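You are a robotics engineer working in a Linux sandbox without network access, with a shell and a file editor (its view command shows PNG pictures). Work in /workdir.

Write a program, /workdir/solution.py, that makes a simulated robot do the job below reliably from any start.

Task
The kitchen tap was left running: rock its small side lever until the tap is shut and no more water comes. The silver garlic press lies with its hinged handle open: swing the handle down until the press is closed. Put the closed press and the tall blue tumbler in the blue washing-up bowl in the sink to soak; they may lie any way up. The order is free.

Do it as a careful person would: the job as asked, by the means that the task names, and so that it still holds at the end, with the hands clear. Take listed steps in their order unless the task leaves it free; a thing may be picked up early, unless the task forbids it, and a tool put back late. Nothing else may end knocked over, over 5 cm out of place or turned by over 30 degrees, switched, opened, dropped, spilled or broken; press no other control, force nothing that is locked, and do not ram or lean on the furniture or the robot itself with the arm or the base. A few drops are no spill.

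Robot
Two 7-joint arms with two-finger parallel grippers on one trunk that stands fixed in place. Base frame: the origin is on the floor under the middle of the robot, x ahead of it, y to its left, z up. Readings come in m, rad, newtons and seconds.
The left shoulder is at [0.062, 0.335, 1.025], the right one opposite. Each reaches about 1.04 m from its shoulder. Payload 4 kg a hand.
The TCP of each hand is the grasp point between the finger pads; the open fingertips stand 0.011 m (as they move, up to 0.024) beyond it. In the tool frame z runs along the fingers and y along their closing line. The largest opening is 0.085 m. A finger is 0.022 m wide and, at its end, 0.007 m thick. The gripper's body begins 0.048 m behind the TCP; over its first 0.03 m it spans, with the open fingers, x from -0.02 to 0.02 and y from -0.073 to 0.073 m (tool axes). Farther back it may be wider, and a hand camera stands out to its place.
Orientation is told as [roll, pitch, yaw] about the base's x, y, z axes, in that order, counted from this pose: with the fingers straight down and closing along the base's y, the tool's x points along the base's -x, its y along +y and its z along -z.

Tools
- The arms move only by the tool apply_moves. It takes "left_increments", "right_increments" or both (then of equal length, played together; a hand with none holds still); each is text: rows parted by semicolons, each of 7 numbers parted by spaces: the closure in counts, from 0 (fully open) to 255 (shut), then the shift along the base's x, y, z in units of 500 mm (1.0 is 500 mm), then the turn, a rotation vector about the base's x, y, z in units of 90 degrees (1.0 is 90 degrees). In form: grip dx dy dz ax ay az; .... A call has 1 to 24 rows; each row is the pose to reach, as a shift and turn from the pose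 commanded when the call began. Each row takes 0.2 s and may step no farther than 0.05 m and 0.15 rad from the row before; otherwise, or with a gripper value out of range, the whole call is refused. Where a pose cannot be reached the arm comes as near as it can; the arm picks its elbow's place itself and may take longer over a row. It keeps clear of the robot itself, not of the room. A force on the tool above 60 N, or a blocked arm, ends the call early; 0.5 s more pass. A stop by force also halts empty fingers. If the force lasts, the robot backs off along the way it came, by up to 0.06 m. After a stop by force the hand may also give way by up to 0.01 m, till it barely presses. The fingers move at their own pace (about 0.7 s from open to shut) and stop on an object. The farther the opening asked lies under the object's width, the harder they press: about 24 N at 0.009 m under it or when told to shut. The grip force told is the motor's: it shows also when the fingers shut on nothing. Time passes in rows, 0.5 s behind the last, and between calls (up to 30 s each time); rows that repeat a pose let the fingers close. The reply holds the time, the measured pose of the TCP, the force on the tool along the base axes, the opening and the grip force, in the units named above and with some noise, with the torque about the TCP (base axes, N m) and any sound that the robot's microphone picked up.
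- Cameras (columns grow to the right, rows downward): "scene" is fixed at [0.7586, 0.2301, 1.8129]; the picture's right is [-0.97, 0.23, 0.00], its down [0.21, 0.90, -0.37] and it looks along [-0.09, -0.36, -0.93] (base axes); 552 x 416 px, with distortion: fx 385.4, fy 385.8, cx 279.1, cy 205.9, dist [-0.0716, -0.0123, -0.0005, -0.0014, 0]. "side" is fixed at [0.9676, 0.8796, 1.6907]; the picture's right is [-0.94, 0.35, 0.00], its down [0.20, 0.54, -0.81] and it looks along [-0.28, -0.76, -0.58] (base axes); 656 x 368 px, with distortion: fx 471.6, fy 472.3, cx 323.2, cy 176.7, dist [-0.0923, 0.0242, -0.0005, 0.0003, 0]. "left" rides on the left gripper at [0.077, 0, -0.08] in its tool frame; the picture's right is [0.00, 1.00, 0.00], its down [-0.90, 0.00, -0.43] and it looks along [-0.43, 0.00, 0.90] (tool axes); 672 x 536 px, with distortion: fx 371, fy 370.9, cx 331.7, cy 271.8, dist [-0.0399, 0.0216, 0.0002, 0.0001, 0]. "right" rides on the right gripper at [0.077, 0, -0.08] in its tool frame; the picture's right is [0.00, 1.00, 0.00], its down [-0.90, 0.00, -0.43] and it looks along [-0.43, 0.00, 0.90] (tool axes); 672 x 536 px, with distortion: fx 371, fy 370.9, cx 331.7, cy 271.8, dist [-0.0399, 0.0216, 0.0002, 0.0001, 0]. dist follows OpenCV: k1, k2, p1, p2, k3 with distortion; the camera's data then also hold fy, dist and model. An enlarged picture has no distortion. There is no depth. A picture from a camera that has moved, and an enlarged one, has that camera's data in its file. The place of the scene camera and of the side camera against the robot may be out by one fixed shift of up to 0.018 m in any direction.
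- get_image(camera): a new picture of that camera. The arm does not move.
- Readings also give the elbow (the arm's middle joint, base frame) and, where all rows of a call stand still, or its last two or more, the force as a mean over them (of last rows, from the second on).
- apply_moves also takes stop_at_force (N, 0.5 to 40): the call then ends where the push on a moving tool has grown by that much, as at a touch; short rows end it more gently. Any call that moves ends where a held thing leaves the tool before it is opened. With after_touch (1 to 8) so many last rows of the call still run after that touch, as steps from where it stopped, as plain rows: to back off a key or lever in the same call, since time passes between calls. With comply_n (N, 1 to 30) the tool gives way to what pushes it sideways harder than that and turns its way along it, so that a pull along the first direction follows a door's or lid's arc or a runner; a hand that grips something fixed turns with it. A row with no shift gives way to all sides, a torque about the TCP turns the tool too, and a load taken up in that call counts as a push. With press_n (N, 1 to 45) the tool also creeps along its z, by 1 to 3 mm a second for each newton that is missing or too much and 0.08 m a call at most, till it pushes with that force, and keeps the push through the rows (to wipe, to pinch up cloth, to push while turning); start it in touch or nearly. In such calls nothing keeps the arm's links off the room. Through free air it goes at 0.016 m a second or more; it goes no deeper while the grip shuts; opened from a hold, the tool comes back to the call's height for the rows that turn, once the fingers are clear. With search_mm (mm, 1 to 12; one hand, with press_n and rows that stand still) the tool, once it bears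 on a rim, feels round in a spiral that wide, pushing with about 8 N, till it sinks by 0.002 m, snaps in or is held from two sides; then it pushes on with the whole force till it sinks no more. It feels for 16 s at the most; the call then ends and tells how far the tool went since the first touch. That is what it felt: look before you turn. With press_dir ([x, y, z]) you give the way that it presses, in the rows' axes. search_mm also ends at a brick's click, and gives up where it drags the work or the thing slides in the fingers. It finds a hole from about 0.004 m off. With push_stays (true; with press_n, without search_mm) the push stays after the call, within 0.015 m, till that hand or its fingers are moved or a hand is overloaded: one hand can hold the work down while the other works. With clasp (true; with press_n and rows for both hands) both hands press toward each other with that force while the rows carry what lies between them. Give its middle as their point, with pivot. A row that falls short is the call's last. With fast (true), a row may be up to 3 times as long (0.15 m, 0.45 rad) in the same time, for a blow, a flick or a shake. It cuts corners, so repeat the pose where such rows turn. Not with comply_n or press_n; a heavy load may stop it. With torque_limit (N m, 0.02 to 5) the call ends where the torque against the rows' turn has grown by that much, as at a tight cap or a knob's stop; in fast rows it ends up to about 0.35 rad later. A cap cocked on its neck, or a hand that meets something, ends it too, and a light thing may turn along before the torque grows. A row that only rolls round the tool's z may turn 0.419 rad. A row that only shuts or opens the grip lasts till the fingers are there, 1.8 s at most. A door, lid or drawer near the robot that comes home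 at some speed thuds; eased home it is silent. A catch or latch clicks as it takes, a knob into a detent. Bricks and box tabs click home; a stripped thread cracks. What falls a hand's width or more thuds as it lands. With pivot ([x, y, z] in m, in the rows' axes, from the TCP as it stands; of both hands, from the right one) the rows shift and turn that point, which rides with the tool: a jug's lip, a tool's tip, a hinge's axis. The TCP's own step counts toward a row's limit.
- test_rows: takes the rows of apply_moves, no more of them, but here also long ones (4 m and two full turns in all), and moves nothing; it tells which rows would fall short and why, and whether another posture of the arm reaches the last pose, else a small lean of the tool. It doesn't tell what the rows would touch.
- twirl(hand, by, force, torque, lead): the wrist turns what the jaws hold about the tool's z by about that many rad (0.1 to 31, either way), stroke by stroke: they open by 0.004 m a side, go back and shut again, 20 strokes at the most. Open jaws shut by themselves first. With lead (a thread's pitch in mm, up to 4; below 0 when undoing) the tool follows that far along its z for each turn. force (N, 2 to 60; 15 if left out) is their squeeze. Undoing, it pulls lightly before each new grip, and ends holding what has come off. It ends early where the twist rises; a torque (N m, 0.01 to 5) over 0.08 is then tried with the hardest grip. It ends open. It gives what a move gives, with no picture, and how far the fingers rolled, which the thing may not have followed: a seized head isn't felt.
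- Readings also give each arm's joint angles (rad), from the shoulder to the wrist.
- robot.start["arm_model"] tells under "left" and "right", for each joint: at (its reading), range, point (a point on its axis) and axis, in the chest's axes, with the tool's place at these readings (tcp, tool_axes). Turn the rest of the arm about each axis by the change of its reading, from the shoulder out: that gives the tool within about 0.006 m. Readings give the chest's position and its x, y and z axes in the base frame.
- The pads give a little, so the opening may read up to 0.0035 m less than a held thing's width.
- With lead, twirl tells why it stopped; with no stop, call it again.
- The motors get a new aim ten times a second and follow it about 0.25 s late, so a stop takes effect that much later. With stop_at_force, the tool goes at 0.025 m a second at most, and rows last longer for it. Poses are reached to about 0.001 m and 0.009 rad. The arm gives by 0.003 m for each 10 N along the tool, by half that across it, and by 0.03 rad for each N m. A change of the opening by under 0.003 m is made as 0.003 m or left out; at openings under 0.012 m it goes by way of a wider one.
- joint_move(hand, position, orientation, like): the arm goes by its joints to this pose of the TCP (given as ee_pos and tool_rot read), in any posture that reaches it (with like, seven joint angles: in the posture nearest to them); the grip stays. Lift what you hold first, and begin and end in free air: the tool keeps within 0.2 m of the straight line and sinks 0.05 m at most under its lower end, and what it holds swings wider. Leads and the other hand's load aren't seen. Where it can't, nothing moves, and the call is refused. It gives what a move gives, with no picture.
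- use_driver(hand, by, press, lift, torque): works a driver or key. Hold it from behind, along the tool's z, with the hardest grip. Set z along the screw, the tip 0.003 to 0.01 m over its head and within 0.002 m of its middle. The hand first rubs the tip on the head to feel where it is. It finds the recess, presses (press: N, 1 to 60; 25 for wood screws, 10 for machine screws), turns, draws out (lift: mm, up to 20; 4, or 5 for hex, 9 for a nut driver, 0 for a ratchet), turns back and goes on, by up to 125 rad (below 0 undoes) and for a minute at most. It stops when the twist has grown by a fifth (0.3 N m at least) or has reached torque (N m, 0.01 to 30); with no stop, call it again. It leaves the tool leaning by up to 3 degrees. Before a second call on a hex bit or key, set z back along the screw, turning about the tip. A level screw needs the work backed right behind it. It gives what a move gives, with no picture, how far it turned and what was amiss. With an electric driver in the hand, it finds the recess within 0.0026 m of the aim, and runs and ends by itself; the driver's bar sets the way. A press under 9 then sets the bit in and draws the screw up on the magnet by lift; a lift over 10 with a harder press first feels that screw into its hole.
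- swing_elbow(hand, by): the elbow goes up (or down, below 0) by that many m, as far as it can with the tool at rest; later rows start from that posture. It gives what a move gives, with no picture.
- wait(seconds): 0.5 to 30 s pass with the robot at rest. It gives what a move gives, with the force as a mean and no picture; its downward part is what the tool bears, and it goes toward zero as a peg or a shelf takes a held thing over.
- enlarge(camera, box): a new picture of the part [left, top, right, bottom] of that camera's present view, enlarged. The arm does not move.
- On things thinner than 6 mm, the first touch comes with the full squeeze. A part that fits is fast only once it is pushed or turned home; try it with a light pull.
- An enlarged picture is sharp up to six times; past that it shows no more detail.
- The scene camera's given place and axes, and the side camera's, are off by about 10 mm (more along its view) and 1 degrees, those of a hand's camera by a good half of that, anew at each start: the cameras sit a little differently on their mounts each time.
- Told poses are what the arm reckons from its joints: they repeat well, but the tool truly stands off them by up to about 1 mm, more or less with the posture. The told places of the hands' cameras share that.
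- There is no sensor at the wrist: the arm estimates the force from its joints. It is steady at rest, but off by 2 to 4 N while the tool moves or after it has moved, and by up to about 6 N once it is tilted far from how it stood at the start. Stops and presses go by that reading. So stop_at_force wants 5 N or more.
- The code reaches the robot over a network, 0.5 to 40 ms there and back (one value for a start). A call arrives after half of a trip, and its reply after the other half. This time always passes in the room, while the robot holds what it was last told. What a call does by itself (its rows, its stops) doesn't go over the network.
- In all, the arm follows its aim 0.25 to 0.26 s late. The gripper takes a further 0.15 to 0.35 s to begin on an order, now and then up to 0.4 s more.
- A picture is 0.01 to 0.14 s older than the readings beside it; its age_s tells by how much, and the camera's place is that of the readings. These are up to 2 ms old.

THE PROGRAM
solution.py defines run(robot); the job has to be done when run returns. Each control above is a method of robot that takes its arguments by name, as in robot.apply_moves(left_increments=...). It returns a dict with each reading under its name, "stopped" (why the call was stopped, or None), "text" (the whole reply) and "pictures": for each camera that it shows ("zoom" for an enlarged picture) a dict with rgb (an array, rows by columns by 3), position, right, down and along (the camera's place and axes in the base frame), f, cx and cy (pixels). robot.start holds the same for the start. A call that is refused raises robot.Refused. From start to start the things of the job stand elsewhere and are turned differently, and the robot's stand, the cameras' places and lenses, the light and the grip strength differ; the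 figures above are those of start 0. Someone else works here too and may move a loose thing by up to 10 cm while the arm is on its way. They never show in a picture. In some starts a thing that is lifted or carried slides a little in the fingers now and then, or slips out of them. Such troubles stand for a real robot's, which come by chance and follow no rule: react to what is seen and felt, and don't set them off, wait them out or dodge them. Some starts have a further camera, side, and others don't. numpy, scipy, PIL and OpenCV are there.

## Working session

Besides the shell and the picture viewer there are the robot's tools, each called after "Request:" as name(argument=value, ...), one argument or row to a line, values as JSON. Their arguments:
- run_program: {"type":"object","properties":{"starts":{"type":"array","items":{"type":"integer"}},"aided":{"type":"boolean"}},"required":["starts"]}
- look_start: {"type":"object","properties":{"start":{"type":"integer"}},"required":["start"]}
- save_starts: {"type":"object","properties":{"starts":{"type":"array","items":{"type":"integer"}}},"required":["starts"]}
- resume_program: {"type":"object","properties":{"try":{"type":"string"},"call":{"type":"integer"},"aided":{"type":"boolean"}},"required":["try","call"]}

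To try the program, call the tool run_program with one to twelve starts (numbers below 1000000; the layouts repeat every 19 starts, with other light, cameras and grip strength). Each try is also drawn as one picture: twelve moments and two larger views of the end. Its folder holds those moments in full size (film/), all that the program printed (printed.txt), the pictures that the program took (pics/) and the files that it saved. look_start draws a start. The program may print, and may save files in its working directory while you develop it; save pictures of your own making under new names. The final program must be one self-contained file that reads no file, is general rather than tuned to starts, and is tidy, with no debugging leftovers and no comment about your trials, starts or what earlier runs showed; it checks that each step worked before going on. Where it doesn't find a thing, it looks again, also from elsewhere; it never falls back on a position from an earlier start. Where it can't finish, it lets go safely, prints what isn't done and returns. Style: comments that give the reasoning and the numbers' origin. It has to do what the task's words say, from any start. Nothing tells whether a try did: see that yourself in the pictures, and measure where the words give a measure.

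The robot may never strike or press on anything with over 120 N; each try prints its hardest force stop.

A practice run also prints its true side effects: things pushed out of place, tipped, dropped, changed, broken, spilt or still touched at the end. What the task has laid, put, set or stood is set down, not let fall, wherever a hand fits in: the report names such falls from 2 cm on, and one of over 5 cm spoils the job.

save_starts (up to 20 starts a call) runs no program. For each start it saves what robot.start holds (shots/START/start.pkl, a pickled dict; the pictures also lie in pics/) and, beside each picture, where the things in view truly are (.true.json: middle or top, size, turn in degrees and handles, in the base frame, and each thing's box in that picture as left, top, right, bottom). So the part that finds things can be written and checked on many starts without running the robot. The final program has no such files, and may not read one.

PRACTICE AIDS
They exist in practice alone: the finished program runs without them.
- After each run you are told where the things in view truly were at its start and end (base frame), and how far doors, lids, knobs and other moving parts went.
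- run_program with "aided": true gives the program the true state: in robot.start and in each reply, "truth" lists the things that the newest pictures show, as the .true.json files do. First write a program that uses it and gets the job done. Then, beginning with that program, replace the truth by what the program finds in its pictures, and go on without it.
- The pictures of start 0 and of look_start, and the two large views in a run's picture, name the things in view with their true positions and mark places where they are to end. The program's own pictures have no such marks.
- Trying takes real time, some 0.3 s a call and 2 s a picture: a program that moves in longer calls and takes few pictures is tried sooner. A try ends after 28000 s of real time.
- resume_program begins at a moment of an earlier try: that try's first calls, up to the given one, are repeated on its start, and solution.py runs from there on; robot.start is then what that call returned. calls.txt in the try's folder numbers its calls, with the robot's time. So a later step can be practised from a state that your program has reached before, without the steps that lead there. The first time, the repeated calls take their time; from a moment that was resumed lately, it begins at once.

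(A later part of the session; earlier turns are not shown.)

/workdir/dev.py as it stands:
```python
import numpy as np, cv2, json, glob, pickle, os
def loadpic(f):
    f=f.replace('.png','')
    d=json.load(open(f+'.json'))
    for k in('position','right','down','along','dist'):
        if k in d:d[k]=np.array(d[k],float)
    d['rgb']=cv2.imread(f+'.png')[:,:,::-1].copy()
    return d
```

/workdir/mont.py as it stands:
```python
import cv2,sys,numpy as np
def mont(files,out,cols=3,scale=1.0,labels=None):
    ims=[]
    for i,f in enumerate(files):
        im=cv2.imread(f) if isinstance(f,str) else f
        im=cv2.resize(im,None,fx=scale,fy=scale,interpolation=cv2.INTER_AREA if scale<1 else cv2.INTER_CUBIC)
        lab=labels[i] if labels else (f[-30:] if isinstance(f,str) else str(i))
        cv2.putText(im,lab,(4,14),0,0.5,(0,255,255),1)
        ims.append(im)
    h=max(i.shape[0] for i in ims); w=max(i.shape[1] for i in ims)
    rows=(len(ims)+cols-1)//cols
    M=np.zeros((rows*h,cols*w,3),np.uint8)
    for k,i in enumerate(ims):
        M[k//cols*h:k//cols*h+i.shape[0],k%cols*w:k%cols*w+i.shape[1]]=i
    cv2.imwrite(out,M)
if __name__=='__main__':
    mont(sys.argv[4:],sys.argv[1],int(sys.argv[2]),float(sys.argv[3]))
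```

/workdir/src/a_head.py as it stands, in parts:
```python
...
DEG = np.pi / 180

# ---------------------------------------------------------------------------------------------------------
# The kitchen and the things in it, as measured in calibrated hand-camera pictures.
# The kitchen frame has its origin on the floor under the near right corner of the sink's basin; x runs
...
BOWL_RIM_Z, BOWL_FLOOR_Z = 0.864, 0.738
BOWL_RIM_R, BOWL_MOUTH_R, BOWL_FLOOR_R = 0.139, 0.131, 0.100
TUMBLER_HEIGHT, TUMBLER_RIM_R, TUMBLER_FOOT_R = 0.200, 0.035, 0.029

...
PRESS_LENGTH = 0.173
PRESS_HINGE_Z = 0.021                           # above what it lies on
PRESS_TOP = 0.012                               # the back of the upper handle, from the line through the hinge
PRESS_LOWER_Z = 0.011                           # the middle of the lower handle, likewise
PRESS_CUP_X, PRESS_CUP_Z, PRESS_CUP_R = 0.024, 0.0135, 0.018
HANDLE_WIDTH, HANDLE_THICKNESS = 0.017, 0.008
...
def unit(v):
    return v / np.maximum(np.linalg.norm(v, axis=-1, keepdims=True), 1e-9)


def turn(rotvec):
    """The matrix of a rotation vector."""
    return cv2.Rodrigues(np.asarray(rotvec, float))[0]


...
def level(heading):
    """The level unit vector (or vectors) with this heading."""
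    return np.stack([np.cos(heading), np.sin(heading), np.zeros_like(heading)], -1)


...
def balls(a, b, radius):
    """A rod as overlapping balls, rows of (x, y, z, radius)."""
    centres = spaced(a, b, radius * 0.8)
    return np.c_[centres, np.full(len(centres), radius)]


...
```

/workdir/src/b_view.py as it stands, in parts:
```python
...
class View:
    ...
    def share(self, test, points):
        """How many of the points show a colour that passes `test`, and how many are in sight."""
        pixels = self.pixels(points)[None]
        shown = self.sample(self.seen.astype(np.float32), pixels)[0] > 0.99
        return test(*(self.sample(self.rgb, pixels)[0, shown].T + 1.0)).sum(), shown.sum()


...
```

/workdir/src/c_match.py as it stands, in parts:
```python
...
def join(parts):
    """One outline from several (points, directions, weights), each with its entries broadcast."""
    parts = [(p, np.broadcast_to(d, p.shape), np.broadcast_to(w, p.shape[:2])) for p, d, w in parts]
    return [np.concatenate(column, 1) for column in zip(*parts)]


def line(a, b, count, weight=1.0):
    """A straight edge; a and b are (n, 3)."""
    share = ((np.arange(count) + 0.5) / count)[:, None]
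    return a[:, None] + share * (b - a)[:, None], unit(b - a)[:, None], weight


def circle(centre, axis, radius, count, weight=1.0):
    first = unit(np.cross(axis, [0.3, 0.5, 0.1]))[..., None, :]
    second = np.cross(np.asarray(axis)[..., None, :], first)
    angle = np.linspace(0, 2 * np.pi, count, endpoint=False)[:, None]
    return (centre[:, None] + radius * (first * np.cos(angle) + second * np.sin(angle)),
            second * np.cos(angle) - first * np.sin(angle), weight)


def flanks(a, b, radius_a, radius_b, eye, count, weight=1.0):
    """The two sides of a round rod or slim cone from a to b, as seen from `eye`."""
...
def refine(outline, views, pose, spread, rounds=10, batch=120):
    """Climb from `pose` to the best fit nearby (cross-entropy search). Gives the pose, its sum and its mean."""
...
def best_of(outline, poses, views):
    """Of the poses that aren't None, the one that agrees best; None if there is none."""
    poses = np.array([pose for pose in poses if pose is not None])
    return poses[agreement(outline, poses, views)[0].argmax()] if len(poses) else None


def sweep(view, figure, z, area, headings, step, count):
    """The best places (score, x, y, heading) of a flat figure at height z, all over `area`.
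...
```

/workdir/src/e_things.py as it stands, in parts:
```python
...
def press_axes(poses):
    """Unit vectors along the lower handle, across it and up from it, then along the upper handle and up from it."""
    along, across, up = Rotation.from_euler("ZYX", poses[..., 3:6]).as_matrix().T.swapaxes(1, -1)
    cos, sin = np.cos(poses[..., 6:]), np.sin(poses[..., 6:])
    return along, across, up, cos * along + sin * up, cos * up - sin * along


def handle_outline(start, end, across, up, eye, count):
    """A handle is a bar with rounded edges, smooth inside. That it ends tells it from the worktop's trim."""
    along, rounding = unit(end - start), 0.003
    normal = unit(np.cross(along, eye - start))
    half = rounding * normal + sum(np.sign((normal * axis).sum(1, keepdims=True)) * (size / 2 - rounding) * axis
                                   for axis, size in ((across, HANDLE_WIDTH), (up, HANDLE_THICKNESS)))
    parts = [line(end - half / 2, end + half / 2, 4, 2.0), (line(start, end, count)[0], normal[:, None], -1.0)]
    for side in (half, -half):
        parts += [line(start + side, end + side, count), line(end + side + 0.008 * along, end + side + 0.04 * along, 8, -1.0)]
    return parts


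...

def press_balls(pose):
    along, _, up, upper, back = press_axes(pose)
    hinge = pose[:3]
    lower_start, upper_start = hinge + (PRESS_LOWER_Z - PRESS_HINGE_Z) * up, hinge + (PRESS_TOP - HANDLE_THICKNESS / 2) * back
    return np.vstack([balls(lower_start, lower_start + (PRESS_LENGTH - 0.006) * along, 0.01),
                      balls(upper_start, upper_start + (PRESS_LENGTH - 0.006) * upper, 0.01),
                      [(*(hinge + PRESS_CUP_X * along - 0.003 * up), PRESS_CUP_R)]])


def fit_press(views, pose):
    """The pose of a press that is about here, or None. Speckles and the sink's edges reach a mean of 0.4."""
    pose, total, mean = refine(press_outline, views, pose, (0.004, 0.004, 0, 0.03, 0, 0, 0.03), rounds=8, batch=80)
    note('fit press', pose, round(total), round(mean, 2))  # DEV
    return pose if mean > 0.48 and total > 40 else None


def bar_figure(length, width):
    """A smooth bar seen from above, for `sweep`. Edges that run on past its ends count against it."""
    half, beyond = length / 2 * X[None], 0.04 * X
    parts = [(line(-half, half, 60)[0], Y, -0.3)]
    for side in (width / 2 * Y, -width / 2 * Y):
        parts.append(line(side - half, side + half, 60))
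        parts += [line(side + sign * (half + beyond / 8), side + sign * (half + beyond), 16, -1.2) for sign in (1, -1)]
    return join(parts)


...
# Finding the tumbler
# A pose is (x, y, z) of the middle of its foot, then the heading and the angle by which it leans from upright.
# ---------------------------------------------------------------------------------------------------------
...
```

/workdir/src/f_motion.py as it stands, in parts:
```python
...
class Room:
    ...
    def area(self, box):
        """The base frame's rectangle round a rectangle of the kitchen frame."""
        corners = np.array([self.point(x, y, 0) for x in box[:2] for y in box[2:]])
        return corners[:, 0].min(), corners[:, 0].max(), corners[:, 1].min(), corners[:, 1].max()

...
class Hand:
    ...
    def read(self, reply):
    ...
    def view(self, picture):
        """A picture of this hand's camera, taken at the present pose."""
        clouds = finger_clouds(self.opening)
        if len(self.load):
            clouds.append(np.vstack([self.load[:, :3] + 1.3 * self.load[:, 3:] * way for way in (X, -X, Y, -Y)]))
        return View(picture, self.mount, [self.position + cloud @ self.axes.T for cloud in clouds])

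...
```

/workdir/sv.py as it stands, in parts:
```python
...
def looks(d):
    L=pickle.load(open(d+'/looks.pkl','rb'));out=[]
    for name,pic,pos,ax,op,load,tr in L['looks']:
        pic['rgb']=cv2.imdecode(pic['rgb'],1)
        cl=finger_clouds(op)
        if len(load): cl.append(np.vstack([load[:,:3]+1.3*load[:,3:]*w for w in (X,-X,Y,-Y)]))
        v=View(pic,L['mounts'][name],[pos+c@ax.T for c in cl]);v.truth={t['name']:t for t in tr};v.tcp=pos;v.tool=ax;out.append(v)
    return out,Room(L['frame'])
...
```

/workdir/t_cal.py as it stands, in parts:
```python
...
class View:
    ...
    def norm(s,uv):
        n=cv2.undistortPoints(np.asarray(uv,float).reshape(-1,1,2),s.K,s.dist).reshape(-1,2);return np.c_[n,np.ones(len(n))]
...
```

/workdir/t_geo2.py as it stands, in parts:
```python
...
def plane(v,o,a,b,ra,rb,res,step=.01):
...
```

View /workdir/view/s.png

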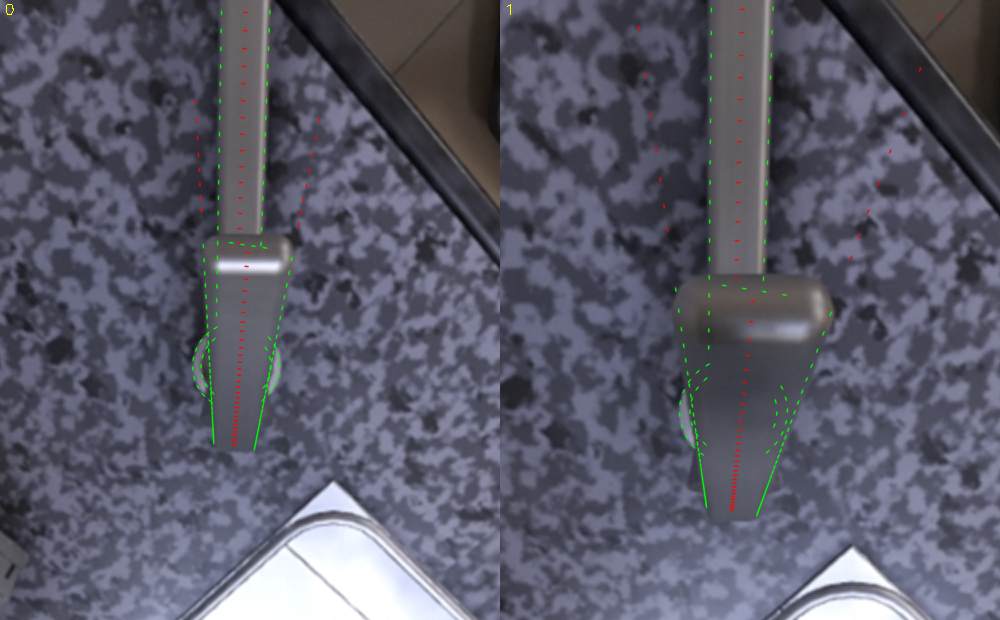

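```bash
cd /workdir && python - <<'EOF'
s=open('src/e_things.py').read()
a=s.index('def handle_outline');b=s.index('def press_balls')
s=s[:a]+'''def dot(a, b):
    return (a * b).sum(-1, keepdims=True)


def handle_outline(start, end, across, up, eye, count):
    """A handle is a bar with rounded edges, smooth inside. That it ends tells it from the worktop's trim."""
    along, rounding = unit(end - start), 0.003
    normal = unit(np.cross(along, eye - start))
    half = rounding * normal + sum(np.sign(dot(normal, axis)) * (size / 2 - rounding) * axis
                                   for axis, size in ((across, HANDLE_WIDTH), (up, HANDLE_THICKNESS)))
    # Of the end face's two long edges, the one between a face in sight and a face out of sight.
    edge = end - np.sign(dot(along, eye - end) * dot(up, eye - end)) * (HANDLE_THICKNESS / 2 - 0.001) * up
    parts = [line(edge - 0.005 * across, edge + 0.005 * across, 4, 2.0), (line(start, end, count)[0], normal[:, None], -1.0)]
    for side in (half, -half):
        parts += [line(start + side, end + side, count), line(end + side + 0.008 * along, end + side + 0.04 * along, 8, -1.0)]
    return parts


def press_outline(poses, eye):
    along, across, up, upper, back = press_axes(poses)
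    hinge = poses[:, :3]
    lower_start = hinge + (PRESS_LOWER_Z - PRESS_HINGE_Z) * up
    upper_start = hinge + (PRESS_TOP - HANDLE_THICKNESS / 2) * back
    cup = hinge + PRESS_CUP_X * along + (PRESS_CUP_Z - PRESS_HINGE_Z) * up
    points, directions, weights = join(
        handle_outline(lower_start + (PRESS_CUP_X + PRESS_CUP_R) * along, lower_start + PRESS_LENGTH * along, across, up, eye, 24)
        + [circle(cup, up, PRESS_CUP_R, 28), circle(cup, up, PRESS_CUP_R - 0.0035, 22, 0.5)])
    # What lies behind the upper handle counts neither way: see where each ray passes through its mid-plane.
    rays = points - eye
    through = eye - upper_start[:, None] + rays * dot(upper_start - eye, back)[:, None] / (dot(rays, back[:, None]) + 1e-9)
    hidden = ((np.abs(dot(through, across[:, None])) < HANDLE_WIDTH / 2 + 0.001) & (up[:, None, 2:] > 0.5)
              & (np.abs(dot(through, upper[:, None]) - PRESS_LENGTH / 2) < PRESS_LENGTH / 2))
    return join([(points, directions, np.where(hidden[..., 0], 0, weights))]
                + handle_outline(upper_start, upper_start + PRESS_LENGTH * upper, across, back, eye, 30))


'''+s[b:]
a=s.index('# A pose is (x, y, z) of the middle of its foot');b=s.index('# ---------------------------------------------------------------------------------------------------------\n# The tap')
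s=s[:a]+'''# A pose is (x, y, z) of its middle, then the heading and the angle by which its mouth leans from upright.
# ---------------------------------------------------------------------------------------------------------
def tumbler_axis(poses):
    return np.sin(poses[..., 4:]) * level(poses[..., 3]) + np.cos(poses[..., 4:]) * Z


def tumbler_outline(poses, eye):
    axis = tumbler_axis(poses)
    foot, rim = poses[:, :3] - TUMBLER_HEIGHT / 2 * axis, poses[:, :3] + TUMBLER_HEIGHT / 2 * axis
    # From nearly in line with the axis, the rim hides the flanks.
    aside = np.linalg.norm(np.cross(eye - foot, axis), axis=1, keepdims=True) > TUMBLER_RIM_R + 0.015
    parts = flanks(foot, rim, TUMBLER_FOOT_R, TUMBLER_RIM_R, eye, 40, aside * 1.0)
    for centre, radius, outward in ((foot, TUMBLER_FOOT_R, -axis), (rim, TUMBLER_RIM_R, axis)):
        points, directions, _ = circle(centre, axis, radius, 50)
        shown = (dot(eye - points, points - centre[:, None])[..., 0] > 0) | (dot(eye - centre, outward) > 0)
        parts.append((points, directions, shown * 1.0))
    return join(parts)


def is_tumbler_blue(red, green, blue):
    """Its blue leans to violet, where the bowl's leans to green."""
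    return (blue > 1.25 * green) & (green < 1.6 * red)


def tumbler_colour(views, pose):
    """The share of the tumbler's outside, as far as it faces the cameras, that has its colour."""
    axis = tumbler_axis(pose)
    ring = circle(np.zeros((1, 3)), axis, 1.0, 24)[0][0]
    points = np.array([pose[:3] + step * axis + TUMBLER_MIDDLE_R * ring for step in np.linspace(-0.09, 0.09, 20)])
    facing = [points[dot(unit(view.position - points), ring)[..., 0] > 0.15] for view in views]
    counts = [view.share(is_tumbler_blue, shown) for view, shown in zip(views, facing) if len(shown)]
    return sum(hits for hits, _ in counts) / max(sum(shown for _, shown in counts), 10)


def tumbler_balls(pose):
    end = (TUMBLER_HEIGHT / 2 - TUMBLER_FOOT_R) * tumbler_axis(pose)
    cloud = balls(pose[:3] - end, pose[:3] + end, 0.02)
    cloud[:, 3] = np.linspace(TUMBLER_FOOT_R, TUMBLER_RIM_R, len(cloud))
    return cloud


def fit_tumbler(views, pose):
    """The pose of a tumbler that is about here, or None. Mugs and speckles reach a mean of 0.35."""
    # Lying, it can point any way; in the bowl it floats or rests on the press, so height and slope are free too.
    lying, afloat = pose[4] > 45 * DEG, pose[2] < BOWL_RIM_Z
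    spread = (0.004, 0.004, 0.006 * afloat, 0.04 * lying, 0.04 * afloat)
    pose, total, mean = refine(tumbler_outline, views, pose, spread, rounds=10, batch=60)
    note('fit tumbler', pose, round(total), round(mean, 2), round(tumbler_colour(views, pose), 2)) if mean > 0.35 or len(views) == 1 else 0  # DEV
    return pose if mean > 0.45 and total > 20 and tumbler_colour(views, pose) > 0.5 else None


def find_tumbler(views, area, floor):
    """The pose of the tumbler, standing or lying at height `floor` within `area`, or None."""
    rim, side = join([circle(np.zeros((1, 3)), Z, TUMBLER_RIM_R, 100)]), bar_figure(TUMBLER_HEIGHT, 2 * TUMBLER_MIDDLE_R, 0.003)
    starts = [(x, y, floor + TUMBLER_HEIGHT / 2, 0, 0) for view in views
              for _, x, y, _ in sweep(view, rim, floor + TUMBLER_HEIGHT, area, [0.0], 0.002, 2)]
    pose = best_of(tumbler_outline, [fit_tumbler(views, np.array(start)) for start in starts], views)
    if pose is None:
        # A cone lies with its axis sloping up toward the mouth, here by 1.7 degrees.
        starts = [(x, y, floor + TUMBLER_MIDDLE_R, heading + way, 88.3 * DEG) for view in views for way in (0, np.pi)
                  for _, x, y, heading in sweep(view, side, floor + TUMBLER_MIDDLE_R, area, np.arange(0, 180, 3.0) * DEG, 0.004, 2)]
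        pose = best_of(tumbler_outline, [fit_tumbler(views, np.array(start)) for start in starts], views)
    return pose


'''+s[b:]
s=s.replace('''def bar_figure(length, width):''','''def bar_figure(length, width, taper=0.0):''')
s=s.replace('''        parts.append(line(side - half, side + half, 60))
''','''        parts += [line(side - half - slant, side + half + slant, 60, 0.5) for slant in (taper * Y, -taper * Y)]
''')
s=s.replace("round(total), round(mean, 2))  # DEV\n    return pose if mean > 0.48","round(total), round(mean, 2))  # DEV\n    return pose if mean > 0.45")
dotdef=s[s.index('def dot('):s.index('def handle_outline')]
s=s.replace(dotdef,'')
open('src/e_things.py','w').write(s)
h=open('src/a_head.py').read()
h=h.replace('def turn(rotvec)',dotdef+'def turn(rotvec)')
h=h.replace("TUMBLER_HEIGHT, TUMBLER_RIM_R, TUMBLER_FOOT_R = 0.200, 0.035, 0.029","TUMBLER_HEIGHT, TUMBLER_RIM_R, TUMBLER_MIDDLE_R, TUMBLER_FOOT_R = 0.200, 0.035, 0.032, 0.029")
open('src/a_head.py','w').write(h)
EOF
cat > t6.py <<'EOF'
from sv import *
def note(*a): print(*a)
import sv; sv.note=note
V,room=looks('runs/010_start0')
p=np.array([.61,-.228,.924,np.radians(223),0,0,np.radians(59.9)])
for i in (8,9,12,14): fit_press([V[i]],p)
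print('moved');
for i in (8,9,16,17): 
    for d in ((.03,-.03),(.02,.02),(-.04,.01)): fit_press([V[i]],p*[1,1,1,1,1,1,i<10]+np.r_[d,0,0,0,0,0])
print(find_tumbler([V[26],V[28]],room.area((.1,.2,.1,.22)),.765))
print(find_tumbler([V[26]],room.area((.1,.2,.1,.22)),.765))
EOF
python t6.py
```

```text
fit press [ 0.6066 -0.2299  0.924   3.9026  0.      0.      1.0739] 73 0.65
fit press [ 0.6104 -0.2277  0.924   3.8948  0.      0.      1.0573] 65 0.64
fit press [ 0.6097 -0.2282  0.924   3.894   0.      0.      1.0528] 73 0.65
fit press [ 0.6112 -0.2268  0.924   3.897   0.      0.      1.0503] 62 0.6
moved
fit press [ 0.6286 -0.2568  0.924   3.9716  0.      0.      1.0443] 17 0.13
fit press [ 0.6214 -0.2163  0.924   3.8984  0.      0.      0.943 ] 48 0.42
fit press [ 0.5704 -0.2172  0.924   3.9332  0.      0.      0.9811] 9 0.08
fit press [ 0.6357 -0.2709  0.924   3.8715  0.      0.      1.0847] 24 0.17
fit press [ 0.6321 -0.204   0.924   3.9123  0.      0.      1.0664] 41 0.33
fit press [ 0.5669 -0.2118  0.924   3.9103  0.      0.      1.0017] 16 0.14
fit press [ 0.6388 -0.2559  0.924   3.8609  0.      0.      0.02  ] 11 0.13
fit press [ 0.6151 -0.2235  0.924   3.8902  0.      0.      0.0791] 61 0.68
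fit press [ 0.5776 -0.1672  0.924   3.8464  0.      0.     -0.0435] 14 0.28
fit press [ 0.6309 -0.2728  0.924   3.7139  0.      0.     -0.0369] 13 0.18
fit press [ 0.6274 -0.2116  0.924   3.892   0.      0.      0.0334] 39 0.6
fit press [ 0.5709 -0.2444  0.924   3.8776  0.      0.      0.0428] 37 0.39
fit tumbler [0.7764 0.0805 0.7916 0.3842 1.5913] 224 0.95 0.91
fit tumbler [0.772  0.0801 0.8035 0.3877 1.4641] 158 0.7 0.88
fit tumbler [0.7787 0.0814 0.7931 3.4635 1.5749] 181 0.76 0.91
fit tumbler [0.7785 0.0814 0.7934 3.4733 1.5929] 182 0.76 0.9
fit tumbler [0.7765 0.0806 0.7918 0.3823 1.5924] 225 0.95 0.92
fit tumbler [0.7925 0.0818 0.7746 0.3966 1.4764] 144 0.6 0.88
fit tumbler [0.7789 0.0807 0.7916 3.4742 1.5938] 186 0.78 0.91
fit tumbler [0.7913 0.0764 0.7742 3.4642 1.569 ] 146 0.6 0.88
[0.7765 0.0806 0.7918 0.3823 1.5924]
fit tumbler [0.755  0.0661 0.865  0.     0.    ] 20 0.31 0.0
fit tumbler [0.7908 0.0898 0.865  0.     0.    ] 48 0.33 0.0
fit tumbler [0.7764 0.0804 0.7926 0.3881 1.5361] 125 0.98 0.92
fit tumbler [0.7785 0.0826 0.8031 0.3871 1.5385] 115 0.9 0.92
fit tumbler [0.773  0.0815 0.8057 3.4841 1.6496] 96 0.75 0.82
fit tumbler [0.7787 0.0806 0.792  3.4923 1.6686] 102 0.81 0.86
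[0.7764 0.0804 0.7926 0.3881 1.5361]
```

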